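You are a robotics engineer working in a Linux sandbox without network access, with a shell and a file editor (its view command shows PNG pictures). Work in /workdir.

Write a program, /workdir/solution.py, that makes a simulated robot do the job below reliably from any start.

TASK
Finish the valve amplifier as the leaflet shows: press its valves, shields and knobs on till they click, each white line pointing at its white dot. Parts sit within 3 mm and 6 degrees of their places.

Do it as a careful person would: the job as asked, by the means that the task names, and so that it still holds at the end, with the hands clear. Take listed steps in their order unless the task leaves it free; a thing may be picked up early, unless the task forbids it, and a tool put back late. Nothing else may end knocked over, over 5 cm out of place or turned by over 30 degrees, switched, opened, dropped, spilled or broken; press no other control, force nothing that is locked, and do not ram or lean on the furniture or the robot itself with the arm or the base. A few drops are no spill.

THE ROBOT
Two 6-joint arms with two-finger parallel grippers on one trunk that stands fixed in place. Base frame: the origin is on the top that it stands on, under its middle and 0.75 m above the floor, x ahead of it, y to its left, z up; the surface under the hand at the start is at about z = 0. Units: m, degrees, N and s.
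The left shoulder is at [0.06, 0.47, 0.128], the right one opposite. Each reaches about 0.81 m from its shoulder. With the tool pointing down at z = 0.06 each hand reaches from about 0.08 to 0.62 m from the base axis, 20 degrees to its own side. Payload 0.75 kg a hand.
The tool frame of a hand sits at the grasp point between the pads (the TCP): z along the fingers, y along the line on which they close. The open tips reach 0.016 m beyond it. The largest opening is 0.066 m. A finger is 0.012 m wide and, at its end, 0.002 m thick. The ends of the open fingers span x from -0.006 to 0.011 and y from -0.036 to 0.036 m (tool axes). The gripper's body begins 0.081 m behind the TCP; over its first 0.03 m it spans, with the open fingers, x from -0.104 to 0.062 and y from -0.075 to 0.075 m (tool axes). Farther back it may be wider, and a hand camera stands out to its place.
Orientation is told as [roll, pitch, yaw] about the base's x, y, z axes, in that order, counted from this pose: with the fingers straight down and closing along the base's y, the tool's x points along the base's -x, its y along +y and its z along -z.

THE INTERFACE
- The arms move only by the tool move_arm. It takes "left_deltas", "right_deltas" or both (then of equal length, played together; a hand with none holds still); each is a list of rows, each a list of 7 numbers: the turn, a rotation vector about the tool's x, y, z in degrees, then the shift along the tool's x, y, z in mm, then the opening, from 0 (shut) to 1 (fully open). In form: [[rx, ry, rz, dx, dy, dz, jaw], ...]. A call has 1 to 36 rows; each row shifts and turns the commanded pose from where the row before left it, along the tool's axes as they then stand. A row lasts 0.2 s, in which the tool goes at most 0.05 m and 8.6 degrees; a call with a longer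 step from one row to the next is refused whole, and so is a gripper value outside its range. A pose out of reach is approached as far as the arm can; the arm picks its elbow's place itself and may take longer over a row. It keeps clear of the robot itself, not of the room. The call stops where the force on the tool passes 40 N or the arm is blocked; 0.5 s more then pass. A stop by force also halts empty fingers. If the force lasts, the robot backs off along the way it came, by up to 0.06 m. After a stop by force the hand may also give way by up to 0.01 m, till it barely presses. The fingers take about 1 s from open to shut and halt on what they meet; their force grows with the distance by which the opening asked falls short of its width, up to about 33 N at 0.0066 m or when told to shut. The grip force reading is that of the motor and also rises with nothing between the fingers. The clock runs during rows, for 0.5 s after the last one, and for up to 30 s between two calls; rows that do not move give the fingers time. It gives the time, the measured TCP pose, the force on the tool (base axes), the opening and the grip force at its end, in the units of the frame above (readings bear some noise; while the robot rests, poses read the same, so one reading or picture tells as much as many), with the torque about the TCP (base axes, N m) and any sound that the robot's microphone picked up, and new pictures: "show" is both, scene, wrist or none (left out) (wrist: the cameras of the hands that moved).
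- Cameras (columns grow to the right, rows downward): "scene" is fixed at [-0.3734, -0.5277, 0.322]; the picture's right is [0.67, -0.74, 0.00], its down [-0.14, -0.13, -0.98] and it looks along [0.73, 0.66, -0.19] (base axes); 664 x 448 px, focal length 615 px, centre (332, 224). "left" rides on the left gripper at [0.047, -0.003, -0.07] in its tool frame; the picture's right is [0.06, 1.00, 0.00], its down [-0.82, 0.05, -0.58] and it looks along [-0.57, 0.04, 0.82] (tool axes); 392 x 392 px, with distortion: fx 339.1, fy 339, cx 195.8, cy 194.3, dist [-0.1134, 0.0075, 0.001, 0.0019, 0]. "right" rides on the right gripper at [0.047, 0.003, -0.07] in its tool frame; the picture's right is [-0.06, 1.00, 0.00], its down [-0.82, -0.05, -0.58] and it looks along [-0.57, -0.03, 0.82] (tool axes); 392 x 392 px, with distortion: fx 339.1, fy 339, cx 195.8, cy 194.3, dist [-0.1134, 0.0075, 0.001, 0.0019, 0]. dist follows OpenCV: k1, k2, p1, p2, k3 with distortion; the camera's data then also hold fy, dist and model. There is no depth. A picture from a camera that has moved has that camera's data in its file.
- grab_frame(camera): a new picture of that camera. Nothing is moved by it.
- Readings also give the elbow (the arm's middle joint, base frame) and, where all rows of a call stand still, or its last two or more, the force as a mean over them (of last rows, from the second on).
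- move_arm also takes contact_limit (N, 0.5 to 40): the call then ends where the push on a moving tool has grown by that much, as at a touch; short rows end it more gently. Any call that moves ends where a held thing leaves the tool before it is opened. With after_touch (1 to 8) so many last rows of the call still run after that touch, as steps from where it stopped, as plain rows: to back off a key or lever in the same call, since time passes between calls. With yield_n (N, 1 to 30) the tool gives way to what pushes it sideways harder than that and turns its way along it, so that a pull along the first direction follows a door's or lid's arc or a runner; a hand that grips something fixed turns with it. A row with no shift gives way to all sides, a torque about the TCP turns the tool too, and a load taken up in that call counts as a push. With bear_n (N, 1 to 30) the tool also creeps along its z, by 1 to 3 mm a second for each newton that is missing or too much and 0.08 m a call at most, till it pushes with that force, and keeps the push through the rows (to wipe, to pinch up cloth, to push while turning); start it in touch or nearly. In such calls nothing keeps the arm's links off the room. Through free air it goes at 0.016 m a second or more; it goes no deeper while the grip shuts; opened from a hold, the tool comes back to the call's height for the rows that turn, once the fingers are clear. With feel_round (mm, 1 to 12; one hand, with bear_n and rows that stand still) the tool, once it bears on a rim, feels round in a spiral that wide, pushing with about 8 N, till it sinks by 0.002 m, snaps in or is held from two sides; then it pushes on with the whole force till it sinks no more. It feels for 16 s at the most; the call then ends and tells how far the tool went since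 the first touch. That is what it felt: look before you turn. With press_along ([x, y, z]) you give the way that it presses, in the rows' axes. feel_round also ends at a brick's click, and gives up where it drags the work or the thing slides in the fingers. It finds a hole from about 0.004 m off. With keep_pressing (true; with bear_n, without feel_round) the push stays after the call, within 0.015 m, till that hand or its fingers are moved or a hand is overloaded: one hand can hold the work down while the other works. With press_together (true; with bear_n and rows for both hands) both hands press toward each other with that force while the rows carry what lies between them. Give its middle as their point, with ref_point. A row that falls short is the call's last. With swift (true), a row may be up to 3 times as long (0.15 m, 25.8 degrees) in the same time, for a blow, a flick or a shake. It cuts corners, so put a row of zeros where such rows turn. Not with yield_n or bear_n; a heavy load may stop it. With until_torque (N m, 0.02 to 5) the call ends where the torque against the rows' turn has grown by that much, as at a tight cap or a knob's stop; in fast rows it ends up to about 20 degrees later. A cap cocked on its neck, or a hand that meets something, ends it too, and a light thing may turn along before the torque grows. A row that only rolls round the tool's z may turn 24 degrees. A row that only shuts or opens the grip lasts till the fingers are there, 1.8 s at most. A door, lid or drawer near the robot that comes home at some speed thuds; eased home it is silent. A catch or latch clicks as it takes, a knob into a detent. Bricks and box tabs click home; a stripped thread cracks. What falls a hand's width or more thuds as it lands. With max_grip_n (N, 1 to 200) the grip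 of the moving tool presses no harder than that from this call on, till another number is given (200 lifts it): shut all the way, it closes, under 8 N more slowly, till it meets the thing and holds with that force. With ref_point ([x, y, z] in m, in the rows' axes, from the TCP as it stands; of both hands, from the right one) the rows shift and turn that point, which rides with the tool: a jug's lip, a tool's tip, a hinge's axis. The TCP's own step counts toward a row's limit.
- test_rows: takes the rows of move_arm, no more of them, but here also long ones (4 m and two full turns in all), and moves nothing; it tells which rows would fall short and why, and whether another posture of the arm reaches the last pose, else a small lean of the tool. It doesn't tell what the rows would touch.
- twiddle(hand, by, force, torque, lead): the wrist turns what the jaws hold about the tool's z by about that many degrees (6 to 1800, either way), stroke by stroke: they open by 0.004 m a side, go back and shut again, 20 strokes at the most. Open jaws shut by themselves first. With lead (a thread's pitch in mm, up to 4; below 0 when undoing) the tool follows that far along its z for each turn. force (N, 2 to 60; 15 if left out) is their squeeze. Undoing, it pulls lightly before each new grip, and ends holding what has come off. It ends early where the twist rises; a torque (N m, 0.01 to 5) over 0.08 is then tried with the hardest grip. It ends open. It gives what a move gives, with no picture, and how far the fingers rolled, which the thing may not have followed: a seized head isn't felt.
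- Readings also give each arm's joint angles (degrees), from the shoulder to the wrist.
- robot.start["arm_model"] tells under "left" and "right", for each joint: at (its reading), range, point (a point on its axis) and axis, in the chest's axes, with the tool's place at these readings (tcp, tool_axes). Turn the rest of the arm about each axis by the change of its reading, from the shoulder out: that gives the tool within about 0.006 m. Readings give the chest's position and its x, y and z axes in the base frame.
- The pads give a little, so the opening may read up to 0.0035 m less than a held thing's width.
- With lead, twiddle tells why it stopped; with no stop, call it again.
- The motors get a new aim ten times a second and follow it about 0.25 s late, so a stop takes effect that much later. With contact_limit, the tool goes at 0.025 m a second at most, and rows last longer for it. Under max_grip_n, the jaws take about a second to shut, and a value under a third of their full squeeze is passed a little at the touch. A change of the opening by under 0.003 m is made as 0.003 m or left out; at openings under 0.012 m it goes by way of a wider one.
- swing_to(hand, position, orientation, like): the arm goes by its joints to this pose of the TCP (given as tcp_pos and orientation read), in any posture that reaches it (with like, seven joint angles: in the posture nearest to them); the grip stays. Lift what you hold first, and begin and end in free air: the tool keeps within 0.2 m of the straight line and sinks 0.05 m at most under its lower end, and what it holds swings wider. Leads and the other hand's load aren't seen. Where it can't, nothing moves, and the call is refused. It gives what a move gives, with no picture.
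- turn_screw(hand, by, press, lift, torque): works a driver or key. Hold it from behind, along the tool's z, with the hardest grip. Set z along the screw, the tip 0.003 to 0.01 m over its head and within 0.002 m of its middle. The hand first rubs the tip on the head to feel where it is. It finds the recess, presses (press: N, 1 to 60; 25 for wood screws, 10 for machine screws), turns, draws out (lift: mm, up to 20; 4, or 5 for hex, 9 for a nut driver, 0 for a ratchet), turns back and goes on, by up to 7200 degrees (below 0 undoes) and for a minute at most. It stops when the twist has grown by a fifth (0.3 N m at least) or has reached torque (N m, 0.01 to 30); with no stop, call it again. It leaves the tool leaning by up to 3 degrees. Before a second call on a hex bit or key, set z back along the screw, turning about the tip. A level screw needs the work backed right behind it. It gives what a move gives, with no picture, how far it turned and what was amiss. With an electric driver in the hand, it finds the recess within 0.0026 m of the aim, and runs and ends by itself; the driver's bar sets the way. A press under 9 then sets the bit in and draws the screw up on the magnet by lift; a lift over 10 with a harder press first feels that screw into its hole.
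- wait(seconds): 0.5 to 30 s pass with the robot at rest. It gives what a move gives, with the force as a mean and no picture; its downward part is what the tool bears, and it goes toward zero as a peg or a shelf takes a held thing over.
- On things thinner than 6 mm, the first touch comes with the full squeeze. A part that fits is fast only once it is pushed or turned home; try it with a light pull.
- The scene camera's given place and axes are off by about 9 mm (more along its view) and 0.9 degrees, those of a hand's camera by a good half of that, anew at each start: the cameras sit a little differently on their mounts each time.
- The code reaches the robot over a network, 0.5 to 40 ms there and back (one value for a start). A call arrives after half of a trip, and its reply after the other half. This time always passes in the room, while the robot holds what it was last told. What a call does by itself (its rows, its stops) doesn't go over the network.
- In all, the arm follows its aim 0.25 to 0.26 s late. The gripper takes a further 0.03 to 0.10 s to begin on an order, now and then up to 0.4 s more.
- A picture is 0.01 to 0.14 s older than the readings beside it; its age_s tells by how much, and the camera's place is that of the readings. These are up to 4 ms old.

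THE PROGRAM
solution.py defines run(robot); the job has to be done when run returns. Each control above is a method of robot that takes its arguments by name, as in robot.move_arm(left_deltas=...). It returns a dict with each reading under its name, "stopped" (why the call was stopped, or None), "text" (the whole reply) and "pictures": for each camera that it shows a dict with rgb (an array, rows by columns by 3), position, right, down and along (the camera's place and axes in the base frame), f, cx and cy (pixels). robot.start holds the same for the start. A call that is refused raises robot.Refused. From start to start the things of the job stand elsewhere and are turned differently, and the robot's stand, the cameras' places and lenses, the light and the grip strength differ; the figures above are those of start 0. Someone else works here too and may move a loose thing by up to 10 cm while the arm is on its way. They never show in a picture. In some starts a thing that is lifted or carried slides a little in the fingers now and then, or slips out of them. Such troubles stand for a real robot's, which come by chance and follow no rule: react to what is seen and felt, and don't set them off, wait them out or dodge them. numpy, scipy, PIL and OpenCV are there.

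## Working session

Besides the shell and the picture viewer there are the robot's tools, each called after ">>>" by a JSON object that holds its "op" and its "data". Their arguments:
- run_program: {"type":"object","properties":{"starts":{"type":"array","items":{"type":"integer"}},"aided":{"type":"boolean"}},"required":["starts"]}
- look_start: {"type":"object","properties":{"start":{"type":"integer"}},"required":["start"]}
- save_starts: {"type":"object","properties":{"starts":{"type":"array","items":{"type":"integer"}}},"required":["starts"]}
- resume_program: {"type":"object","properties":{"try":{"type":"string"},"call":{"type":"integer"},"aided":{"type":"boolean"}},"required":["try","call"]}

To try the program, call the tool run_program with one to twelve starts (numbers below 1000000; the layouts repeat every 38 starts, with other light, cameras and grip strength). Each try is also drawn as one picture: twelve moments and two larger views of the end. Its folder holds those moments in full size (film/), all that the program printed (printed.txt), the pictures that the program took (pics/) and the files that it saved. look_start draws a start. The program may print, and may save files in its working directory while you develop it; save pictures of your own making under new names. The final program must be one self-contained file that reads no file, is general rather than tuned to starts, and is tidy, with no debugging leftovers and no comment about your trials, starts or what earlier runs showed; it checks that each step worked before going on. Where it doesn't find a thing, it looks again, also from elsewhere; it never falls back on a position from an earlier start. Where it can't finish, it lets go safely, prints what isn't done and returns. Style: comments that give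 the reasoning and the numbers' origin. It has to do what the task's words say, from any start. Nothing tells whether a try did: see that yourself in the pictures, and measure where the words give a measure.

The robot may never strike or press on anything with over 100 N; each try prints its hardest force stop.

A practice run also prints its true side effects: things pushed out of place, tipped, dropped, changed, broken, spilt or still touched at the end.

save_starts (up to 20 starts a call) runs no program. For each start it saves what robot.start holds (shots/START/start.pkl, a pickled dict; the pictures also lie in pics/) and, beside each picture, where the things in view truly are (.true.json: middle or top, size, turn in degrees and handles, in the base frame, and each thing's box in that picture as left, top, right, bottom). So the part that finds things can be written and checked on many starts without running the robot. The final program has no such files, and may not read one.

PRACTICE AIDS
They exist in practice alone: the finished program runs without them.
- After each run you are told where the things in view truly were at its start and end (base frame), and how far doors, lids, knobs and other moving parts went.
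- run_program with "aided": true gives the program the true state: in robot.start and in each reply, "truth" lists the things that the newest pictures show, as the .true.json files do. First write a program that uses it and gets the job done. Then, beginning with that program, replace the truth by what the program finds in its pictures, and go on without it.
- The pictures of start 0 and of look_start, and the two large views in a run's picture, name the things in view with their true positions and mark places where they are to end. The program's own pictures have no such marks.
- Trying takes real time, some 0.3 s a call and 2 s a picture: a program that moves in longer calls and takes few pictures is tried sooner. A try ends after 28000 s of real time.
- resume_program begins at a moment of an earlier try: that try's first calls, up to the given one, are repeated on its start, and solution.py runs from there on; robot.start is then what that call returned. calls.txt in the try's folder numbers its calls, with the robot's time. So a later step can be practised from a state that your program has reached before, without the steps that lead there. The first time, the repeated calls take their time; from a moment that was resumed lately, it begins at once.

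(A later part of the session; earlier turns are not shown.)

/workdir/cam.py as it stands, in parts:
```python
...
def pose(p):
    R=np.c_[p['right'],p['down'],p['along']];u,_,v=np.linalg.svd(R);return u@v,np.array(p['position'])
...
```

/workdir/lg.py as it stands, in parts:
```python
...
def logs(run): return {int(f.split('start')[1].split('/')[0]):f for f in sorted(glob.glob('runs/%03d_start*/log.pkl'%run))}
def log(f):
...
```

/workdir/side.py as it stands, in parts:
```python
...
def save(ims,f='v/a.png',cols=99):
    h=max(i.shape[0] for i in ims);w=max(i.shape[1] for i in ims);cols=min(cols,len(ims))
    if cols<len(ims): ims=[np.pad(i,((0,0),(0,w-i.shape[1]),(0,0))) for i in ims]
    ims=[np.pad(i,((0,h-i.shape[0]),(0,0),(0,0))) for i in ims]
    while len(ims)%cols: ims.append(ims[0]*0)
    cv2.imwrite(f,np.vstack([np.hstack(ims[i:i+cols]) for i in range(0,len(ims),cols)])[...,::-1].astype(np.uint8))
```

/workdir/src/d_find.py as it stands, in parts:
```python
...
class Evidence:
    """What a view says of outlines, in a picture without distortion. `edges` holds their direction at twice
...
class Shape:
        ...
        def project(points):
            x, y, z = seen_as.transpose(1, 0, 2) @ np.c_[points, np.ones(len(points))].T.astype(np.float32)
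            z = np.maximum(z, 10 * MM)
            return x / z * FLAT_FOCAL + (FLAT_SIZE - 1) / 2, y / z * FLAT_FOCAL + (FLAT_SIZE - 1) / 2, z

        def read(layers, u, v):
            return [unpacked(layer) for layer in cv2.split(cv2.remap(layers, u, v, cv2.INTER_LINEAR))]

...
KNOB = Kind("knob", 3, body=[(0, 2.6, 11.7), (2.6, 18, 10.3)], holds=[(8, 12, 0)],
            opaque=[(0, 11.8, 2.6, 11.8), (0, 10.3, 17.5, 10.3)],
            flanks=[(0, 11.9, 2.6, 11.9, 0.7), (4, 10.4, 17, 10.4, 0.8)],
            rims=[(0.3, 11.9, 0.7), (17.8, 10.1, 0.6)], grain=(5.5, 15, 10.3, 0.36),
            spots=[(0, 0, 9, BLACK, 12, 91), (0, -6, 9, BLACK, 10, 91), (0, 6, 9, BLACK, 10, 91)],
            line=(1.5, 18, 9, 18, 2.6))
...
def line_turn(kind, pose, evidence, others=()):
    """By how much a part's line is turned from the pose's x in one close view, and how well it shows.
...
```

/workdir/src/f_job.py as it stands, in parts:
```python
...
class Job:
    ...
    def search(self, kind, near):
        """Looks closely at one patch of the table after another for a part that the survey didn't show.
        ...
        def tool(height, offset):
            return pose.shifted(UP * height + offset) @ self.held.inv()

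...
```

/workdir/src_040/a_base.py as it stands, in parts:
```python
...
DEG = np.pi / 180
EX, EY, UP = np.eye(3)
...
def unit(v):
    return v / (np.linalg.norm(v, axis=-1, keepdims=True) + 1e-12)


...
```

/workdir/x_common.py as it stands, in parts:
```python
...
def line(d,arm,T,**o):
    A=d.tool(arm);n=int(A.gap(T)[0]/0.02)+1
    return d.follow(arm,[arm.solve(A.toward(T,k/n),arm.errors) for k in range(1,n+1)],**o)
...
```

```bash
cd /workdir; python3 an.py 42; echo; grep -n "plan knob" runs/042_start116/log.txt | head; awk '/plan knob/{f=1} f' runs/042_start116/log.txt | cut -c1-420
```

```text
== start 116 moves 20 slid 1
 379  55 search
1333 212   STOP ['views_of', 'view_of', 'go'] a pose is out of reach [-31. -59. 138.  17. 117.   6.] True
1388 219 searched []
2018 295 plan tall valve left c18.6 r1.8 h80 b13 p88 roll15 g1.9 > LIE [154. 176.  15.] cpu 345
2323 332 plan tall valve left c17.8 r2.2 h78 b13 p89 roll32 g2.3 > LIE [438. 308.  15.] cpu 406
3202 425 plan knob right c26.4 r-1.7 h11 b12 p12 roll181 g3.7 > GOAL [314.  82.  61.] cpu 477
3231 429 plan knob right c23.3 r4.3 h10 b10 p90 roll320 g7.0 > LIE [ 421. -262.   12.] cpu 485
3402 449 plan knob left c3.3 r3.4 h11 b12 p-29 roll271 g4.4 > GOAL [314.  82.  61.] cpu 496
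3434 450    pre0.35
3434 450 SETBACK the hand met something on its way down
3557 468 plan knob left c4.1 r4.0 h12 b12 p-34 roll232 g4.9 > GOAL [314.  82.  61.] cpu 508
3587 469    pre0.35
3587 469 SETBACK the hand met something on its way down
3708 485   put e0.0,0.0,0.0 t0/0 y-18.0 CLICKED
3729 489 knob miss 17.8 17.5/1.08 18.2/1.04 17.6/0.96 e0.0,0.0,0.0 t0/0 y-18.0
3779 495 knob miss 17.8 18.0/1.05 16.6/0.89 18.3/1.00 e0.0,0.0,0.0 t0/0 y-18.0
3815 501 knob miss 18.1 18.3/1.11 18.0/1.00 17.6/0.87 e0.0,0.0,0.0 t0/0 y-18.0
4071 528 END 0 sync [0.3  0.74 1.  ] [0.91 0.8  1.  ]
== start 128 moves 14 slid 0
 655  88 plan short valve left c19.3 r0.8 h53 b13 p-64 roll108 g1.3 > UP [259. 296.  45.] cpu 109
1432 167 examine knob [ 260. -162.   -2.] n 8 q0.17 f1  e-43.2,7.4,-18.8 t21/0 y148.7 GONE
1432 167 SETBACK a knob is not where it was
1637 204 plan knob left c6.1 r4.7 h12 b12 p-33 roll62 g4.9 > UP [143. 310.   9.] cpu 212
1669 205    pre0.31
1669 205 SETBACK the hand met something on its way down
1709 210 plan knob left c6.1 r4.5 h12 b11 p-32 roll71 g6.5 > UP [414. 324.   9.] cpu 222
1741 211    pre0.32
1741 211 SETBACK the hand met something on its way down
2286 274 END 0 sync [0.38 0.72 1.  ] [2.4 0.8 1. ]
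== start 131 moves 15 slid 0
 707  95 plan tall valve left c18.2 r2.8 h4 b8 p94 roll299 g3.4 > LIE [410. 331.  15.] cpu 129
2016 235 END 0 sync [0.23 0.76 1.  ] [1.18 0.8  1.  ]
== start 141 moves 18 slid 0
 453  65 plan short valve left c19.1 r3.2 h5 b11 p90 roll76 g3.8 > LIE [223. 275.  15.] cpu 87
2484 282 END 0 sync [0.23 0.72 1.  ] [1.92 0.8  1.  ]
== start 142 moves 17 slid 0
 818 106 plan tall valve left c18.5 r3.5 h4 b9 p90 roll243 g3.5 > LIE [429. 253.  15.] cpu 137
1069 132   RESYNC 3.1 True
1851 215 plan knob right c22.0 r2.2 h8 b11 p109 roll269 g4.8 > LIE [ 151. -217.   12.] cpu 263
2239 255 END 0 sync [0.23 0.71 1.  ] [3.11 0.8  1.  ]
== start 153 moves 18 slid 0
 492  68 plan short valve left c18.6 r2.5 h5 b8 p-101 roll263 g2.5 > LIE [424. 256.  15.] cpu 85
2387 276 END 0 sync [0.23 0.72 1.  ] [1.35 0.8  1.  ]
== start 154 moves 19 slid 1
 419  59 search
 513  73 searched []
 558  81 plan short valve left c8.7 r2.5 h24 b10 p50 roll281 g5.2 > UP [332. 296.  45.] cpu 86
 606  83   STOP ['put', 'approach', 'go'] stopped in row 19 (left hand): the held thing left the tool; the commanded pose is now the measured one [ 35. -14. 142. -31.  55. -76.] True
 606  83    
 606  83 SETBACK a short valve has slipped out
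 861 128 search
 949 138 searched ['tall valve']
 949 138 search
1031 152 searched []
1078 160 plan short valve left c19.0 r1.5 h54 b12 p78 roll310 g2.1 > LIE [424. 237.  15.] cpu 195
1256 182 plan short valve left c17.7 r2.0 h54 b13 p83 roll311 g2.3 > LIE [157. 139.  15.] cpu 244
1518 215 plan short valve left c23.3 r1.4 h55 b13 p86 roll312 g2.4 > LIE [190. 167.  15.] cpu 282
1878 258 plan tall valve left c20.3 r1.4 h78 b13 p82 roll-5 g1.4 > LIE [160. 123.  15.] cpu 341
2239 299 plan tall valve left c16.9 r2.6 h79 b13 p87 roll20 g3.0 > LIE [151. 160.  15.] cpu 403
3523 438 END 0 sync [0.17 0.75 1.  ] [1.4 0.8 1. ]
== start 162 moves 14 slid 0
 617  82 plan tall valve left c17.7 r3.0 h5 b8 p94 roll339 g3.7 > LIE [160. 233.  15.] cpu 119
1740 194 knob miss 3.1 3.3/1.30 2.8/0.97 3.1/1.23 e0.0,-0.0,0.0 t0/0 y-3.0
1930 222 END 0 sync [0.26 0.71 1.  ] [1.82 0.8  1.  ]

99:3002 401 plan knob left c7.2 r4.0 h12 b12 p-38 roll316 g6.6 > UP [161. 237.   9.] cpu 460
105:3098 411 plan knob left c0.1 r4.9 h12 b8 p1 roll35 g5.5 > GOAL [376.  82.  61.] cpu 465
112:3202 425 plan knob right c26.4 r-1.7 h11 b12 p12 roll181 g3.7 > GOAL [314.  82.  61.] cpu 477
114:3231 429 plan knob right c23.3 r4.3 h10 b10 p90 roll320 g7.0 > LIE [ 421. -262.   12.] cpu 485
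120:3319 439 plan knob right c6.5 r4.8 h11 b10 p-0 roll3 g4.8 > UP [ 315. -150.   17.] cpu 492
126:3402 449 plan knob left c3.3 r3.4 h11 b12 p-29 roll271 g4.4 > GOAL [314.  82.  61.] cpu 496
132:3477 458 plan knob right c8.1 r4.8 h12 b9 p1 roll14 g7.9 > UP [ 284. -183.   17.] cpu 504
138:3557 468 plan knob left c4.1 r4.0 h12 b12 p-34 roll232 g4.9 > GOAL [314.  82.  61.] cpu 508
144:3632 477 plan knob left c4.7 r4.4 h12 b12 p-39 roll219 g5.2 > GOAL [314.  82.  61.] cpu 511
153:3870 508 plan knob right c9.7 r3.6 h12 b11 p-49 roll123 g4.5 > UP [ 454. -201.    9.] cpu 532
3002 401 plan knob left c7.2 r4.0 h12 b12 p-38 roll316 g6.6 > UP [161. 237.   9.] cpu 460
3043 403    pre0.37 [closed w20.9 e-1.8,0.9,-0.7 t0/0 y-0.1]
3071 405    [hover e1.2,1.3,1.0 t0/0] [down w20.9 e1.7,1.9,0.7 t0/1 y0.3]
3072 406   put e-1.3,5.0,0.0 t0/0 
3080 407 amp [0.26 0.  ]
3098 411 examine knob [164. 234.  10.] n 4 q0.31 f131 l0.71 e1.5,1.9,0.8 t0/0 y0.5 
3098 411 plan knob left c0.1 r4.9 h12 b8 p1 roll35 g5.5 > GOAL [376.  82.  61.] cpu 465
3127 413    pre0.38 [closed w20.7 e1.5,1.6,0.8 t0/0 y0.5]
3154 416    [L-0.4 c1.07 e-0.1,-0.9,0.7 t0/0 y0.8] 8:10.0 3:3.0 [L0.3 c1.07 e-0.0,-0.2,0.1 t0/0 y-0.1] F14:12 <snap> F18:16 d[ 0.1 -0.4 -2.4] [pressed w20.7 e0.1,-0.6,0.6 t0/0 y0.2]
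3155 417   put e0.0,0.0,0.0 t0/0 y0.0 CLICKED
3161 418 amp [0.06 0.02]
3172 421 knob miss -0.2 -0.4/1.11 -0.1/1.01 -0.1/0.86 e0.0,0.0,0.0 t0/0 y0.0
3202 425 examine knob [ 284. -146.   16.] n 4 q0.37 f155 l0.70 e-1.5,0.6,-0.6 t0/0 y-0.1 
3202 425 plan knob right c26.4 r-1.7 h11 b12 p12 roll181 g3.7 > GOAL [314.  82.  61.] cpu 477
3231 429 examine knob [ 198. -163.   11.] n 4 q0.30 f115  e-1.8,1.3,-0.2 t89/88 
3231 429 plan knob right c23.3 r4.3 h10 b10 p90 roll320 g7.0 > LIE [ 421. -262.   12.] cpu 485
3266 431    pre0.26 [closed w20.0 e-1.8,1.1,-0.2 t89/88]
3291 433    [hover e-1.9,-0.6,0.3 t90/89] [down w20.0 e-2.1,0.2,-0.2 t90/89]
3291 434   put e-3.0,0.9,0.7 t90/88 
3298 435 amp [0.19 0.04]
3319 439 examine knob [ 284. -145.   16.] n 4 q0.36 f133 l0.73 e-1.5,0.8,-0.7 t0/0 y-0.9 
3319 439 plan knob right c6.5 r4.8 h11 b10 p-0 roll3 g4.8 > UP [ 315. -150.   17.] cpu 492
3349 441    pre0.38 [closed w20.9 e-1.7,0.9,-0.7 t0/0 y-0.9]
3368 443    [hover e-1.4,0.3,-0.4 t0/0] [down w20.9 e-0.9,0.3,-0.6 t0/0 y-0.2]
3369 444   put e-1.8,-0.3,0.0 t0/0 
3378 445 amp [0.25 0.08]
3402 449 examine knob [ 316. -150.   17.] n 4 q0.37 f183 l0.76 e-1.2,0.2,-0.4 t0/0 y-0.5 
3402 449 plan knob left c3.3 r3.4 h11 b12 p-29 roll271 g4.4 > GOAL [314.  82.  61.] cpu 496
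3434 450    pre0.35
3434 450 SETBACK the hand met something on its way down
3444 451 amp [0.27 0.06]
3453 454 knob miss 0.2 1.0/1.09 -0.7/1.00 -0.3/0.98 e0.0,0.0,0.0 t0/0 y0.0
3477 458 examine knob [ 316. -150.   17.] n 4 q0.36 f188 l0.71 e-1.3,0.2,-0.5 t0/0 y-0.3 
3477 458 plan knob right c8.1 r4.8 h12 b9 p1 roll14 g7.9 > UP [ 284. -183.   17.] cpu 504
3507 460    pre0.37 [closed w20.2 e-1.2,0.8,-0.5 t0/0 y-0.3]
3527 462    [hover e-1.8,0.3,0.0 t0/0] [down w20.2 e-2.1,0.0,-0.7 t0/0 y-0.3]
3528 463   put e-2.2,1.0,0.0 t0/0 
3536 464 amp [0.2  0.03]
3557 468 examine knob [ 284. -184.   16.] n 4 q0.34 f128 l0.78 e-2.2,0.0,-1.1 t0/0 y0.1 
3557 468 plan knob left c4.1 r4.0 h12 b12 p-34 roll232 g4.9 > GOAL [314.  82.  61.] cpu 508
3587 469    pre0.35
3587 469 SETBACK the hand met something on its way down
3598 470 amp [0.62 0.07]
3608 473 knob miss 0.2 0.5/1.12 -0.2/1.01 0.0/0.94 e0.0,0.0,0.0 t0/0 y0.0
3632 477 examine knob [ 284. -184.   16.] n 4 q0.35 f164 l0.76 e-2.3,0.2,-0.6 t0/0 y-1.6 
3632 477 plan knob left c4.7 r4.4 h12 b12 p-39 roll219 g5.2 > GOAL [314.  82.  61.] cpu 511
3670 479    pre0.33 [closed w20.5 e-2.0,1.3,-0.6 t0/1 y-1.1]
3707 484    [L-5.4 c0.53 e0.3,-0.2,0.9 t0/1 y-1.7] [L-6.5 c0.57 e0.4,0.2,0.2 t0/1 y-7.0] [L1.7 c0.61 e0.1,0.8,0.7 t0/1 y-13.1] 8:9.1 2:4.6 SLID[ 0.2  0.  -0.4],16 [L-24.8 c0.00 e0.4,-0.1,-0.2 t16/13 y-17.2] F14:9 F18:16 <snap> F22:17 d[-0.2  1.9 -4.9] [pressed w20.2 e0.3,1.2,-0.1 t16/1 y-19.5]
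3708 485   put e0.0,0.0,0.0 t0/0 y-18.0 CLICKED
3718 486 amp [0.26 0.09]
3729 489 knob miss 17.8 17.5/1.08 18.2/1.04 17.6/0.96 e0.0,0.0,0.0 t0/0 y-18.0
3779 495 knob miss 17.8 18.0/1.05 16.6/0.89 18.3/1.00 e0.0,0.0,0.0 t0/0 y-18.0
3815 501 knob miss 18.1 18.3/1.11 18.0/1.00 17.6/0.87 e0.0,0.0,0.0 t0/0 y-18.0
3870 508 examine knob [ 422. -263.   11.] n 4 q0.35 f141  e-1.8,-0.5,-0.5 t88/88 
3870 508 plan knob right c9.7 r3.6 h12 b11 p-49 roll123 g4.5 > UP [ 454. -201.    9.] cpu 532
3912 510    pre0.28 [closed w20.2 e-1.8,-0.9,-0.4 t88/88]
3937 512    [hover e-2.0,-1.0,-0.4 t0/2] [down w20.2 e-2.0,-0.4,-0.5 t0/1 y-103.4]
3938 513   put e-1.9,0.3,0.0 t0/0 
3947 514 amp [0.14 0.  ]
3978 518 examine knob [ 453. -202.    8.] n 4 q0.31 f138 l0.64 e-2.6,-0.1,-0.6 t0/0 y-0.1 
3978 518 plan knob right c1.8 r4.5 h12 b10 p9 roll226 g9.3 > GOAL [252.  82.  61.] cpu 537
4006 520    pre0.27 [closed w20.9 e-2.2,-0.7,-0.6 t0/0 y-0.1]
4042 523    [L-1.0 c1.35 e-0.0,-0.2,0.4 t0/1 y0.1] 8:2.8 [L-0.1 c1.36 e0.3,0.3,0.7 t0/1 y-0.3] F14:10 F18:16 <snap> F22:19 d[-0.1 -0.  -2.3] [pressed w20.9 e0.1,0.3,0.4 t0/0 y-0.4]
4043 524   put e-0.0,1.0,0.0 t0/0 y0.0 CLICKED
4048 525 amp [0.29 0.03]
4064 528 knob miss 0.1 0.4/1.23 -0.5/0.99 -0.1/1.22 e-0.0,1.0,0.0 t0/0 y0.0
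4071 528 END 0 sync [0.3  0.74 1.  ] [0.91 0.8  1.  ]
```

```bash
cd /workdir && cat > t74.py <<'E'
import sys
exec(open('lg.py').read())
arms,sc,V=log(logs(int(sys.argv[1]))[int(sys.argv[2])]);ims=[]
for n in map(int,sys.argv[3:]):
    v=V[n-1];pose=v.tool@v.held;c=v.project(pose@(UP*.009));im=cv2.resize(v.rgb,None,fx=3,fy=3,interpolation=cv2.INTER_CUBIC)
    for l in (v.project(pose@KNOB.line[::3])+.5)*3-.5: cv2.circle(im,tuple((l*16).astype(int)),20,(0,120,255),-1,cv2.LINE_AA,4)
    im=cv2.getRectSubPix(im,(400,400),tuple(3.*c));cv2.putText(im,'%d %s'%(n,v.tag),(4,14),0,.5,(255,255,0),1);ims.append(im)
    print(n,v.tag,'elev',np.arcsin(unit(v.camera.p-pose.p)@pose.R[:,2])/DEG,np.array(line_turn(KNOB,pose,Evidence(v,[])))/[DEG,1])
save(ims,cols=3)
E
python3 t74.py 42 116 479 480 481 482 483 484
```

```text
479 closed elev 23.40493454463016 [3.0592 0.4453]
480 line elev 23.40493454463018 [-6.361   0.5347]
481 line elev 23.404934544630173 [-7.7811  0.5723]
482 line elev 23.40493454463018 [0.6625 0.6135]
483 line elev 23.40493454463018 [31.429  0.312]
484 pressed elev 7.176267724279763 [-24.75   0.  ]
```

View /workdir/v/a.png

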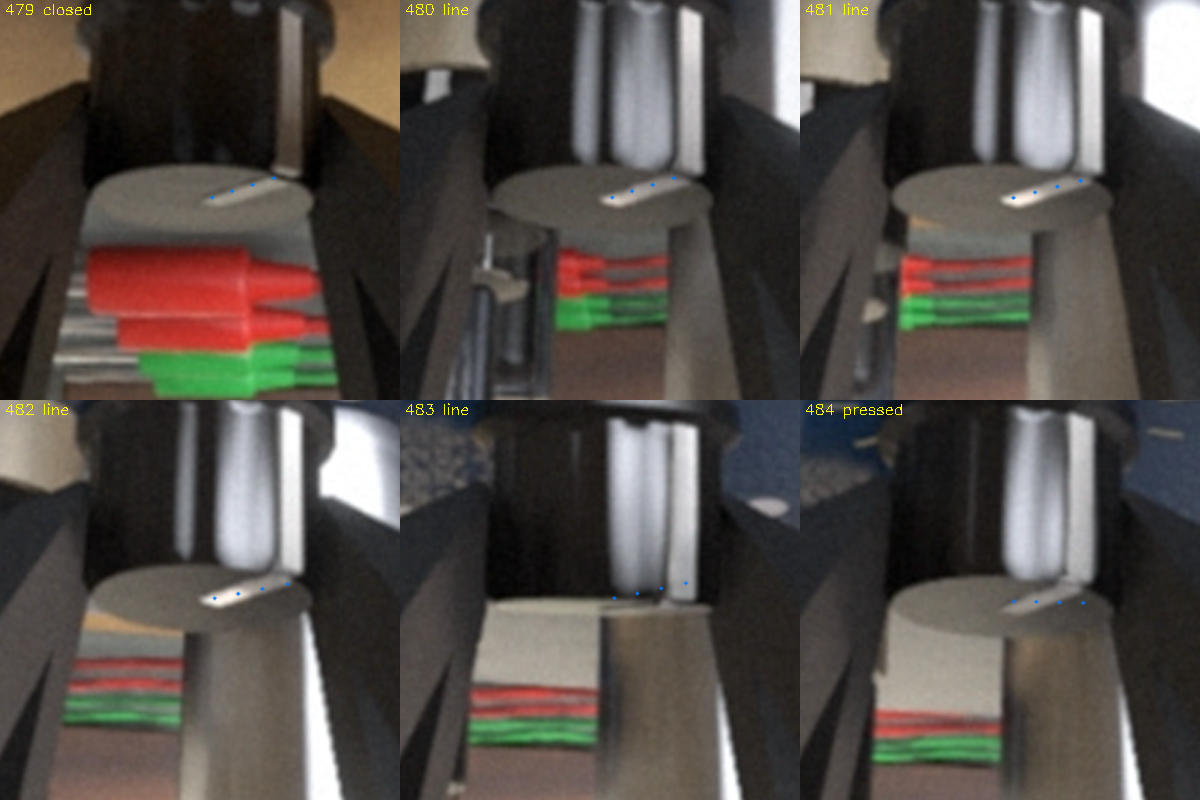

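```bash
cd /workdir && cat src/e_plan.py
```

```text
# --------------------------------------------------------------------------- how to hold a part and where to put it

ROLLS = np.arange(0, 360, 15) * DEG
PAD_MIDDLE = 2 * MM
MOVE_COST = 3.0
# The pads spring back by up to 1.8 mm each, so it takes more of a gap than that to let go.
RELEASE_GAP = 2.5 * MM


def grip_poses(grips):
    """The tool's pose in the part's frame for grips (height on the axis that is pinched, how far beyond the
    TCP that is, the tool's angle from the axis, its roll about the axis, the fingers' gap before they shut)."""
    height, beyond, pitch, roll, _ = np.moveaxis(grips, -1, 0)
    R = turns(UP, roll) @ turns(EY, pitch + np.pi)
    return Pose(R, height[..., None] * UP - PAD_MIDDLE * R[..., 0] - beyond[..., None] * R[..., 2])


def grip_width(kind, grips):
    return 2 * MM * kind.body[np.minimum(np.searchsorted(kind.body[:, 1], grips[..., 0] / MM), len(kind.body) - 1), 2]


def grip_spans(kind, grips, least=0.0):
    """The fingers' openings when shut and when open, with at least a given gap."""
    return grip_width(kind, grips)[..., None] + np.maximum(grips[..., 4:], least) * [0, 2]


def finger_points(tools, openings):
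    return placed(tools, fingers(0) + openings[..., None, None] * (fingers(1) - fingers(0)))


def holding_cost(kind, grips):
    """How poor grips are in themselves: infinite where the hand would be in the part's way."""
    height, beyond, pitch, _, gap = np.moveaxis(grips, -1, 0)
    tools, body = grip_poses(grips), Stack(Pose(), kind.body)
    free = body.distance(finger_points(tools, grip_width(kind, grips))).min(-1) > -1.8 * MM
    free &= (body.distance(placed(tools, HAND_BALLS[:, :3])) - HAND_BALLS[:, 3]).min(-1) > 1 * MM
    low, high, price = np.transpose(kind.holds) * [[MM], [MM], [1]]
    held = height[..., None] + kind.length / 2
    cost = np.where((held >= low - 1e-6) & (held <= high + 1e-6), price, np.inf).min(-1)
    # Near the tips the pads are narrow, so a part is held by little there, above all if it lies across them.
    cost = cost + (0.15 + np.sin(pitch) ** 2) * (np.maximum(beyond - 4 * MM, 0) / (5 * MM)) ** 2 + cramped(gap)
    return np.where(free & (beyond > -6 * MM) & (beyond < 13 * MM) & (gap < 10 * MM), cost, np.inf)


def unseen_cost(kind, grips, mount):
    """For fitting, the hand's camera has to show the white line: within its field, not at too flat an angle
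    and, on a valve, from in front, where an error of the valve's place doesn't look like a turn."""
    if kind is SHIELD:
        return 0
    cameras = grip_poses(grips) @ mount
    sight = unit(cameras.p - kind.line.mean(0))
    outside = np.maximum(np.arccos(-np.sum(sight * cameras.R[..., 2], -1)) - 24 * DEG, 0) / (2.5 * DEG)
    flat = np.maximum(0.25 - sight @ kind.line_faces, 0) / 0.07
    aside = wrapped(grips[..., 3] - np.pi) / (40 * DEG) * (kind in VALVES)
    return np.minimum(outside ** 2 + flat ** 2 + aside ** 2, 8)


def cramped(clearance):
    """Places are known to about 1 mm, and the hand keeps to its way about as well."""
    return (np.maximum(5 * MM - clearance, 0) / (2.5 * MM)) ** 2 + (np.maximum(2.5 * MM - clearance, 0) / MM) ** 2


def way_out(tools):
    """The way up that doesn't take the fingers toward what lies between them."""
    closing = tools.R[..., 1]
    return unit(UP - closing[..., 2:] * closing)


def reach_cost(arm, solids, tools, rise):
    """How awkward an array of tool poses are for an arm to get into and to rise out of."""
    q, high = arm.solve(tools), arm.solve(tools.shifted(way_out(tools) * rise))
    spare = np.minimum(range_left(q), range_left(high))
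    tilt = np.arccos(-tools.R[..., 2, 2].clip(-1, 1))
    # A stretched arm is imprecise, and so is one that works at the end of a joint's range.
    cost = (tilt / (38 * DEG)) ** 2 + (np.maximum(47 * DEG - q[..., 2], 0) / (9 * DEG)) ** 2
    cost += (np.maximum(9 * DEG - spare, 0) / (6 * DEG)) ** 2
    # Plans stay short of the hard limits, since a part never sits in the hand quite as planned.
    cost += (np.maximum(4 * DEG - spare, 0) / (0.7 * DEG)) ** 2 + (np.maximum(tilt - 67 * DEG, 0) / (2 * DEG)) ** 2
    cost += (np.maximum(np.abs(q[..., 3]) - 90 * DEG, 0) / (30 * DEG)) ** 2
    for barred in arm.barred:
        cost += 20 * (np.abs(q - barred).max(-1) < 12 * DEG)
    cost[(spare < 0.5 * DEG) | (tilt > 76 * DEG) | (np.abs(q - high).max(-1) > 40 * DEG)] = np.inf
    usable = cost < np.inf
    if usable.any():
        q, tools = q[usable], tools[usable]
        forearm = along(tools.p - HAND * tools.R[:, :, 2], arm.elbow(q), 8)
        clearance = np.minimum(room(solids, forearm, radii=LINK_RADIUS).min(0), own_room(arm, q, tools))
        cost[usable] += np.where(clearance > -5 * MM, cramped(clearance), np.inf)
    return cost


def hand_room(solids, tools, spans):
    """The room that the hand has in a list of poses, with its fingers at either end of their span, and on
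    its way out of them, till it is above the amplifier's deck."""
    least = room(solids, finger_points(tools, spans[:, 0]), 5 * MM).min(-1)
    for rise in np.array([0, 20, 40, 60]) * MM:
        poses = tools.shifted(way_out(tools) * rise)
        least = np.minimum(least, room(solids, finger_points(poses, spans[:, 1]), 5 * MM).min(-1))
        if rise < 30 * MM:
            least = np.minimum(least, room(solids, placed(poses, HAND_BALLS[:, :3]), 40 * MM, HAND_BALLS[:, 3]).min(-1))
    return least


class Place:
    """Somewhere to take a part from or to put it. `entry` is how far it has to be lowered after it first
    meets something; `onward` is, for each roll about its axis, the cost of what would be left to do."""

    def __init__(self, pose, entry=0.0, final=False):
        self.pose, self.entry, self.final = pose, entry, final
        self.onward = np.zeros(len(ROLLS))

    def rolled(self):
        return self.pose @ Pose(turns(UP, ROLLS), np.zeros((len(ROLLS), 3)))

    def costs(self, arms, solids, tools, spans):
        """The cost of an array of tool poses for each arm, and the room that they have."""
        cost = np.array([reach_cost(arm, solids, tools, self.entry + 25 * MM) for arm in arms])
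        usable = cost.min(0) < np.inf
        clearance = np.full(usable.shape, -np.inf)
        if usable.any():
            clearance[usable] = hand_room(solids, tools[usable], np.broadcast_to(spans, (*usable.shape, 2))[usable])
        return cost * (2 if self.final else 1) + cramped(clearance), clearance


Plan = namedtuple("Plan", "cost room part arm grip place")


def grip_grid(kind):
    """A kind's usable grips, by rolls and all else, and what each costs in itself."""
    heights = [h for low, high, _ in kind.holds for h in np.linspace(low, high, 2 + int((high - low) / 14))]
    # A knob is so low that only the very tips can take it.
    grips = np.array([(h * MM - kind.length / 2, beyond * MM, pitch * DEG, 0, 4 * MM) for h in heights
                      for beyond in ((9, 12) if kind is KNOB else (2, 9)) for pitch in range(-130, 131, 10)])
    cost = holding_cost(kind, grips)
    return grips[cost < np.inf] + ROLLS[:, None, None] * np.eye(5)[3], cost[cost < np.inf]


def plan_move(arms, solids, part, goal, stops, rng):
    """The first move of the cheapest way to bring a part to its goal, if need be with stops where it is put
    down and taken anew, or by the other hand."""
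    kind, here = part.kind, Place(part.pose, 25 * MM)
    grips, holding = grip_grid(kind)
    tools, spans = grip_poses(grips), grip_spans(kind, grips)

    def table(place):
        """Costs by the part's roll at the place, by arm, and by grip."""
        cost = place.costs(arms, solids, place.pose @ tools, spans)[0]
        return np.array([np.roll(cost, -k, axis=1) for k in range(len(ROLLS))])

    def unseen(grips, place):
        return unseen_cost(kind, grips, arms[0].mount()) if place.final else 0

    places = [goal] + stops
    tables = [table(place) + unseen(grips, place) for place in places]
    for stop in stops:
        stop.onward = np.full(len(ROLLS), np.inf)
    for _ in range(3):
        ahead = np.min([(costs + place.onward[:, None, None, None]).min(0) for place, costs in zip(places, tables)], 0)
        for stop, costs in zip(stops, tables[1:]):
            stop.onward = (costs + ahead + holding).min(axis=(1, 2, 3)) + MOVE_COST

    # Only a part that stands upright keeps its roll when the fingers shut.
    direct = kind is SHIELD or (part.lined and part.upright())
    first, options = table(here)[0] + holding, []
    for place, costs in list(zip(places, tables))[0 if direct else 1:]:
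        total = first + costs + place.onward[:, None, None, None]
        for side, arm in enumerate(arms):
            roll, *index = np.unravel_index(total[:, side].argmin(), total[:, side].shape)
            options.append((total[:, side].min(), len(options), arm, grips[tuple(index)], place, roll))

    def polished(cost, _, arm, grip, place, roll):
        """Tight spots lie between the grid's steps."""
        for size in (1, 1, 0.7, 0.5, 0.3):
            tried = grip + rng.normal(0, size, (120, 5)) * [3 * MM, 3 * MM, 6 * DEG, 7 * DEG, 1.5 * MM]
            tried[0] = grip
            held = grip_poses(tried)
            taking, room_here = here.costs([arm], solids, part.pose @ held, grip_spans(kind, tried))
            putting, room_there = place.costs([arm], solids, place.rolled()[roll] @ held,
                                              grip_spans(kind, tried, RELEASE_GAP))
            total = taking[0] + putting[0] + holding_cost(kind, tried) + unseen(tried, place) + place.onward[roll]
            best = total.argmin()
            grip = tried[best]
        return Plan(total[best], min(room_here[best], room_there[best], grip[4]), part, arm, grip, place)

    plans = [polished(*option) for option in sorted(options)[:4] if option[0] < np.inf]
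    return min(plans, key=lambda plan: plan.cost, default=Plan(np.inf, -np.inf, part, None, None, None))


def best_grip(arms, solids, part, grips, spans, own_costs=0):
    """The arm and the one of some grips that best suit a part which is to stay where it is."""
    costs = Place(part.pose, final=True).costs(arms, solids, part.pose @ grip_poses(grips), spans)[0] + own_costs
    if costs.min() > 40:
        raise Setback(f"the hand can't get at a {part.kind.name}")
    side, *index = np.unravel_index(costs.argmin(), costs.shape)
    return arms[side], grips[tuple(index)]


def goal_place(amp, kind, index):
    """A valve's base sits on its socket, a shield on the deck, a knob 1.3 mm above it."""
    if kind is KNOB:
        xy, foot, line, entry = SHAFTS[index], DECK + 1.3 * MM, SHAFT_DOT, 12.5 * MM
    elif kind is SHIELD:
        xy, foot, line, entry = SOCKETS[index], DECK - 0.7 * MM, EX, 70 * MM
    else:
        xy, foot, line, entry = SOCKETS[index], SOCKET_TOP - 13 * MM, SOCKET_DOT, 13 * MM
    goal = Place(amp @ Pose(axes_from(UP, line), np.r_[xy, foot + kind.length / 2]), entry, final=True)
    if kind is not SHIELD:
        goal.onward[1:] = np.inf
    return goal


def free_holes(scene, part):
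    """A valve can stand only in a hole of its board."""
    others = [other.solid() for other in scene.parts if other is not part]
    poses = [scene.valve_board @ Pose(p=np.r_[hole, FOAM_TOP - 13 * MM + part.kind.length / 2]) for hole in HOLES]
    return [Place(pose, 13 * MM) for pose in poses if room(others, pose @ part.kind.skin).min() > 4 * MM]


def level_places(scene, part, standing, bare, rng, count=7):
    """Free places where a part can stand, on the table or the knobs' board, or lie on the table."""
    kind, solids, places = part.kind, scene.solids(part), []
    for _ in range(400):
        axis = UP if standing else heading(rng.uniform(0, 7))
        floor = rng.choice([0, 8 * MM]) if standing else 0
        middle = np.r_[rng.uniform([0.14, -0.33], [0.46, 0.33]) + scene.amp.p[:2] * [0, 1], floor]
        # All round it the ground is level and nothing stands near.
        around = middle + heading(ROLLS) * (kind.radius + 8 * MM)
        around = np.vstack([around + (axis - axis * UP) * kind.length * end for end in (-0.5, 0, 0.5)])
        level = np.abs(room(solids, around + UP * 12 * MM) - 12 * MM).max() < 0.5 * MM
        if level and (floor or bare(around)):
            height = kind.length / 2 if standing else kind.radius
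            places.append(Place(Pose(axes_from(axis, EX), middle + UP * height)))
        if len(places) == count:
            break
    return places
```

```bash
cd /workdir && cat > t75.py <<'E'
import glob,re,numpy as np
R=[];K=[]
for f in sorted(glob.glob('runs/03[4-8]_start*/log.txt')+glob.glob('runs/042_start*/log.txt')):
    kind=None
    for l in open(f):
        m=re.search(r'plan (.*?) (left|right) c\S+ r\S+ h(\S+) b(\S+) p(\S+) roll(\S+)',l)
        if m: kind,p,roll=m[1],float(m[5]),float(m[6])
        if kind=='knob':
            for i,m in enumerate(re.finditer(r'\[L(\S+) c(\S+) e\S+ t\S+ y(\S+)\]',l)): R.append((p,roll,float(m[1]),float(m[2]),float(m[3]),i,f[5:-8]))
        m=re.search(r'knob miss (\S+) .* y(\S+)',l)
        if m: K.append((float(m[1]),float(m[2])))
A=np.array([r[:6] for r in R]);print(len(A));e=A[:,2]+A[:,4]
rms=lambda x:np.sqrt(np.mean(x**2)) if len(x) else 0
for lo,hi in((-90,-35),(-35,-25),(-25,-15),(-15,0),(0,20),(20,90)):
    m=(A[:,0]>=lo)&(A[:,0]<hi)&(A[:,3]>.42);print('pitch',lo,hi,m.sum(),'after %.1f max %.1f before %.1f'%(rms(e[m]),np.abs(e[m]).max(initial=0),rms(A[m&(A[:,5]==0),4])))
for lo,hi in((0,.42),(.42,.55),(.55,.7),(.7,.85),(.85,1),(1,3)):
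    m=(A[:,3]>=lo)&(A[:,3]<hi);print('c',lo,hi,m.sum(),'after %.1f max %.1f before %.1f'%(rms(e[m]),np.abs(e[m]).max(initial=0),rms(A[m,4])))
print([r for r,x in zip(R,e) if abs(x)>3 and r[3]>.42])
print('first reading, prior error >3:',[r for r in R if r[5]==0 and abs(r[4])>3])
K=np.array(K);print('outside',len(K),rms(K.sum(1)),np.sort(np.abs(K.sum(1)))[-6:],'true',np.sort(np.abs(K[:,1]))[-16:])
E
python3 t75.py; sed -n 1,348p src/a_base.py | sed -n 150,348p
```

```text
390
pitch -90 -35 3 after 11.0 max 13.5 before 1.7
pitch -35 -25 25 after 5.0 max 24.1 before 2.1
pitch -25 -15 29 after 4.2 max 20.5 before 5.6
pitch -15 0 64 after 0.6 max 1.5 before 4.9
pitch 0 20 237 after 0.5 max 1.9 before 3.0
pitch 20 90 19 after 0.3 max 1.0 before 2.3
c 0 0.42 11 after 16.4 max 42.0 before 5.6
c 0.42 0.55 6 after 9.1 max 20.5 before 1.9
c 0.55 0.7 18 after 7.2 max 24.1 before 6.2
c 0.7 0.85 20 after 1.4 max 2.9 before 3.0
c 0.85 1 107 after 0.8 max 3.3 before 1.1
c 1 3 228 after 0.5 max 1.9 before 2.8
[(-22.0, 307.0, 7.9, 0.64, -4.2, 1, '035_start13'), (-21.0, 268.0, -3.4, 0.94, 0.1, 0, '037_start30'), (-22.0, 305.0, 6.0, 0.5, -1.4, 1, '037_start32'), (-29.0, 146.0, 25.2, 0.62, -1.1, 1, '037_start35'), (-23.0, 276.0, -24.5, 0.46, 4.0, 1, '038_start65'), (-39.0, 219.0, -5.4, 0.53, -1.7, 0, '042_start116'), (-39.0, 219.0, -6.5, 0.57, -7.0, 1, '042_start116'), (-39.0, 219.0, 1.7, 0.61, -13.1, 2, '042_start116')]
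first reading, prior error >3: [(-4.0, 86.0, 18.2, 1.27, -18.2, 0, '034_start12'), (116.0, 325.0, -2.8, 1.05, 3.1, 0, '035_start2'), (20.0, 95.0, -6.4, 1.02, 6.5, 0, '035_start29'), (1.0, 241.0, -4.2, 0.93, 4.6, 0, '035_start36'), (11.0, 70.0, 5.1, 1.13, -7.0, 0, '035_start8'), (-1.0, 228.0, -19.4, 1.28, 19.3, 0, '036_start16'), (-0.0, 228.0, -12.5, 0.74, 12.1, 0, '036_start8'), (-19.0, 268.0, 19.6, 0.68, -20.2, 0, '036_start9'), (2.0, 39.0, 4.1, 1.28, -4.2, 0, '037_start22'), (5.0, 58.0, -4.6, 1.31, 4.0, 0, '037_start31'), (-22.0, 305.0, 2.7, 0.71, -3.1, 0, '037_start32'), (-26.0, 177.0, 4.9, 1.05, -5.3, 0, '038_start48'), (4.0, 225.0, 18.2, 1.01, -17.9, 0, '038_start48'), (7.0, 224.0, -2.5, 1.08, 3.1, 0, '038_start52'), (4.0, 224.0, 17.4, 1.13, -17.1, 0, '038_start55'), (4.0, 234.0, -3.4, 0.96, 3.1, 0, '038_start64')]
outside 206 0.3856654820925382 [0.8 0.9 1.  1.1 1.2 1.2] true [ 3.  3.  3.  3.  3.  3.  3.  3.  3.  4.  4.  5.  8. 18. 18. 18.]

class Arm:
    """Kinematics of one arm. Joint angles are always those that the motors read; `errors` holds what
    calibration found between these and the truth: 6 joint offsets, the shoulder's shift (3) and tilt (2),
    and the turn (3) and shift (3) of the camera on its mount."""

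    def __init__(self, side, start):
        self.side = side
        self.shoulder = np.add(start["chest position"], start["arm_model"][side]["point"][1])
        self.signs = np.array([-1, 1, 1, -1, 1, -1]) if side == "left" else np.ones(6)
        self.errors = NO_ERRORS
        self.opening, self.trim = FULL_OPENING, np.zeros(6)
        self.command, self.in_step = None, False
        # Postures that the arm has failed to get into.
        self.barred = []
        self.nominal_mount = read_tool(start, side).inv() @ read_camera(start["pictures"][side])

    def links(self, q, errors):
        """Elbow, wrist and tool pose."""
        a = (q + errors[:6]) * self.signs
        upper = turn([*errors[9:11], 0]) @ turn(UP * a[0]) @ turn(EY * a[1])
        fore = upper @ turn(EY * (a[2] - np.pi / 2))
        R = fore @ turn(EX * a[3]) @ turn(EY * a[4]) @ turn(EX * a[5]) @ WRIST_TO_TOOL
        elbow = self.shoulder + errors[6:9] + upper @ UPPER_ARM
        wrist = elbow + fore[:, 0] * FOREARM
        return elbow, wrist, Pose(R, wrist + R[:, 2] * HAND)

    def elbow(self, q):
        """The elbow's place for an array of postures."""
        a = (q + self.errors[:6]) * self.signs
        return self.shoulder + turns(UP, a[..., 0]) @ turns(EY, a[..., 1]) @ UPPER_ARM

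    def tool(self, q):
        return self.links(q, self.errors)[2]

    def tool_as_read(self, q):
        return self.links(q, NO_ERRORS)[2]

    def jacobian(self, q):
        """How the TCP shifts (first three rows) and turns with each joint."""
        moved = [self.tool_as_read(q + 1e-4 * joint) for joint in np.eye(6)]
        here = self.tool_as_read(q)
        return np.array([np.r_[pose.p - here.p, turn_of(pose.R @ here.R.T)] for pose in moved]).T / 1e-4

    def sag(self, q):
        return JOINT_SAG * self.jacobian(q)[2]

    def wind_up(self, q, push):
        """How far the command has to lie beyond the joints for the tool to exert a force and torque."""
        return push @ self.jacobian(q) / JOINT_STIFFNESS

    def mount(self, errors=None):
        """The camera's pose in the tool frame."""
        return self.nominal_mount.nudged((self.errors if errors is None else errors)[11:])

    def solve(self, pose, errors=None):
        """The joint angles for a tool pose, or for an array of them."""
        errors = self.errors if errors is None else errors
        pose = Pose(turn([*errors[9:11], 0]), self.shoulder + errors[6:9]).inv() @ pose
        x, y, z = np.moveaxis(pose.p - HAND * pose.R[..., 2], -1, 0)
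        out, upper = np.hypot(x, y), np.linalg.norm(UPPER_ARM)
        span, crank = np.hypot(out, z), np.arctan2(UPPER_ARM[0], UPPER_ARM[2])
        rise = np.arccos(np.clip((upper ** 2 + span ** 2 - FOREARM ** 2) / (2 * upper * span), -1, 1))
        bend = np.arccos(np.clip((span ** 2 - upper ** 2 - FOREARM ** 2) / (2 * upper * FOREARM), -1, 1))
        waist, lean, elbow = np.arctan2(y, x), np.arctan2(out, z) - rise - crank, bend + crank
        W = turns(-EY, lean + elbow - np.pi / 2) @ turns(-UP, waist) @ pose.R @ WRIST_TO_TOOL.T
        a = [waist, lean, elbow, np.arctan2(W[..., 1, 0], -W[..., 2, 0]), np.arccos(np.clip(W[..., 0, 0], -1, 1)),
             np.arctan2(W[..., 0, 1], W[..., 0, 2])]
        return wrapped(np.stack(a, -1) * self.signs - errors[:6])

    def reach(self, pose, spare=0.0):
        """The joint angles for a true tool pose, or None if they are not within range by `spare`."""
        q = self.solve(pose)
        return q if range_left(q) > spare else None


def range_left(q):
    return np.minimum(q - JOINT_RANGE[:, 0], JOINT_RANGE[:, 1] - q).min(-1)


def read_tool(reply, side):
    turned = Rotation.from_euler("xyz", reply[side + "_orientation"], degrees=True).as_matrix()
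    return Pose(turned @ TOOL_DOWN, reply[side + "_tcp_pos"])


def read_camera(picture):
    return Pose(axes_from(picture["along"], np.asarray(picture["right"])), picture["position"])


class Driver:
    """Sends moves to the robot and keeps its latest readings. Rows count from the commanded pose, which
    the robot doesn't report, so that is tracked here. It also counts how often a part has been heard to
    snap home and to pop out again."""

    def __init__(self, robot):
        self.robot, self.reply, self.snaps, self.pops = robot, robot.start, 0, 0
        self.arms = {side: Arm(side, robot.start) for side in SIDES}
        for arm in self.arms.values():
            self.take_command(arm)

    def receive(self, reply):
        self.reply, heard = reply, str(reply.get("heard", ""))
        self.snaps += heard.count("snap")
        self.pops += heard.count("pop")

    def joints(self, arm):
        """The TCP reading is finer than the joint readings, so it is used wherever both agree."""
        coarse = np.delete(self.reply[arm.side + "_joint angles"], 2) * DEG
        change = wrapped(arm.solve(read_tool(self.reply, arm.side), NO_ERRORS) - coarse)
        return coarse + change if np.abs(change).max() < 1 * DEG else coarse

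    def tool(self, arm):
        return arm.tool(self.joints(arm))

    def width(self, arm):
        return self.reply[arm.side + "_width"]

    def force(self, arm):
        return np.array(self.reply[arm.side + "_ft_force"])

    def take_command(self, arm):
        """A swing to where the arm already is gives it a known command, under which it presses on nothing."""
        q = self.joints(arm)
        arm.command, arm.trim = arm.tool_as_read(q + arm.sag(q)), np.zeros(6)
        orientation = Rotation.from_matrix(arm.command.R @ TOOL_DOWN).as_euler("xyz", degrees=True)
        posture = np.insert(arm.solve(arm.command, NO_ERRORS), 2, 0) / DEG
        try:
            self.receive(self.robot.swing_to(hand=arm.side, position=arm.command.p.tolist(),
                                             orientation=orientation.tolist(), like=posture.tolist()))
            arm.in_step = True
        except self.robot.Refused:
            # After a stop, the robot's own command is near the pose that it reads.
            arm.command, arm.in_step = read_tool(self.reply, arm.side), False

    def send(self, arm, rows, **options):
        """Plays rows of (turn, shift)."""
        for first in range(0, len(rows), 36):
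            batch = np.array(rows[first:first + 36])
            deltas = np.c_[batch, np.full(len(batch), arm.opening / FULL_OPENING)].tolist()
            try:
                self.receive(self.robot.move_arm(**{arm.side + "_deltas": deltas}, **options))
            except self.robot.Refused as refusal:
                raise Stopped(str(refusal)) from refusal
            for row in batch:
                arm.command = arm.command @ Pose(turn(row[:3] * DEG), row[3:] * MM)
            reason = self.reply["stopped"]
            if not reason and ("out of reach" in self.reply["text"] or self.joints(arm)[2] < 13 * DEG):
                reason = "a pose is out of reach"
                arm.barred.append(self.joints(arm))
            if reason:
                self.take_command(arm)
                raise Stopped(reason)

    def play(self, arm, aims):
        """Commands a list of joint angles as they are, one row each where that is not too long."""
        rows = []
        poses = [arm.command] + [arm.tool_as_read(aim) for aim in aims]
        for a, b in zip(poses, poses[1:]):
            distance, angle = a.gap(b)
            count = int(max(distance / (48 * MM), angle / (8.4 * DEG))) + 1
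            for k in range(count):
                step = a.toward(b, k / count).inv() @ a.toward(b, (k + 1) / count)
                rows.append(np.r_[turn_of(step.R) / DEG, step.p / MM])
        self.send(arm, rows)

    def follow(self, arm, path):
        """Moves through a list of joint angles. Each joint is led by its friction lag while it moves;
        the lead is taken back at the end, or the joint would creep on while the robot rests."""
        q = self.joints(arm)
        aims, lead = [], np.zeros(6)
        for goal in path:
            way = goal - q
            lead = np.clip(lead + 3 * way, -JOINT_LAG, JOINT_LAG)
            distance = np.linalg.norm(arm.tool(goal).p - arm.tool(q).p)
            count = int(max(distance / (40 * MM), np.abs(way).max() / (8 * DEG))) + 1
            aims += [q + way * k / count + lead for k in range(1, count + 1)]
            q = goal
            # What settling has taught holds only nearby.
            arm.trim = arm.trim * np.exp(-distance / 0.15)
        self.play(arm, [aim + arm.sag(aim) + arm.trim for aim in aims + [aims[-1]] * 2 + [q]])

    def settle(self, arm, pose, within=0.6 * MM, tries=5):
        """Corrects the small rest by which the soft joints miss a pose."""
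        q = arm.solve(pose)
        for _ in range(tries):
            distance, angle = self.tool(arm).gap(pose)
            if distance + 0.05 * angle < within:
                break
            self.follow(arm, [q])
            arm.trim = np.clip(arm.trim + 0.3 * (q - self.joints(arm)), -0.4 * DEG, 0.4 * DEG)

    def set_opening(self, arm, opening):
        arm.opening = float(np.clip(opening, 0, FULL_OPENING))
        self.send(arm, np.zeros((2, 6)))

    def look(self, arm):
        """A still row lets the arm come to rest and gives a picture together with its readings."""
        self.send(arm, np.zeros((1, 6)), show="wrist")
        return View(arm, self.joints(arm), self.reply["pictures"][arm.side], self.width(arm))
```

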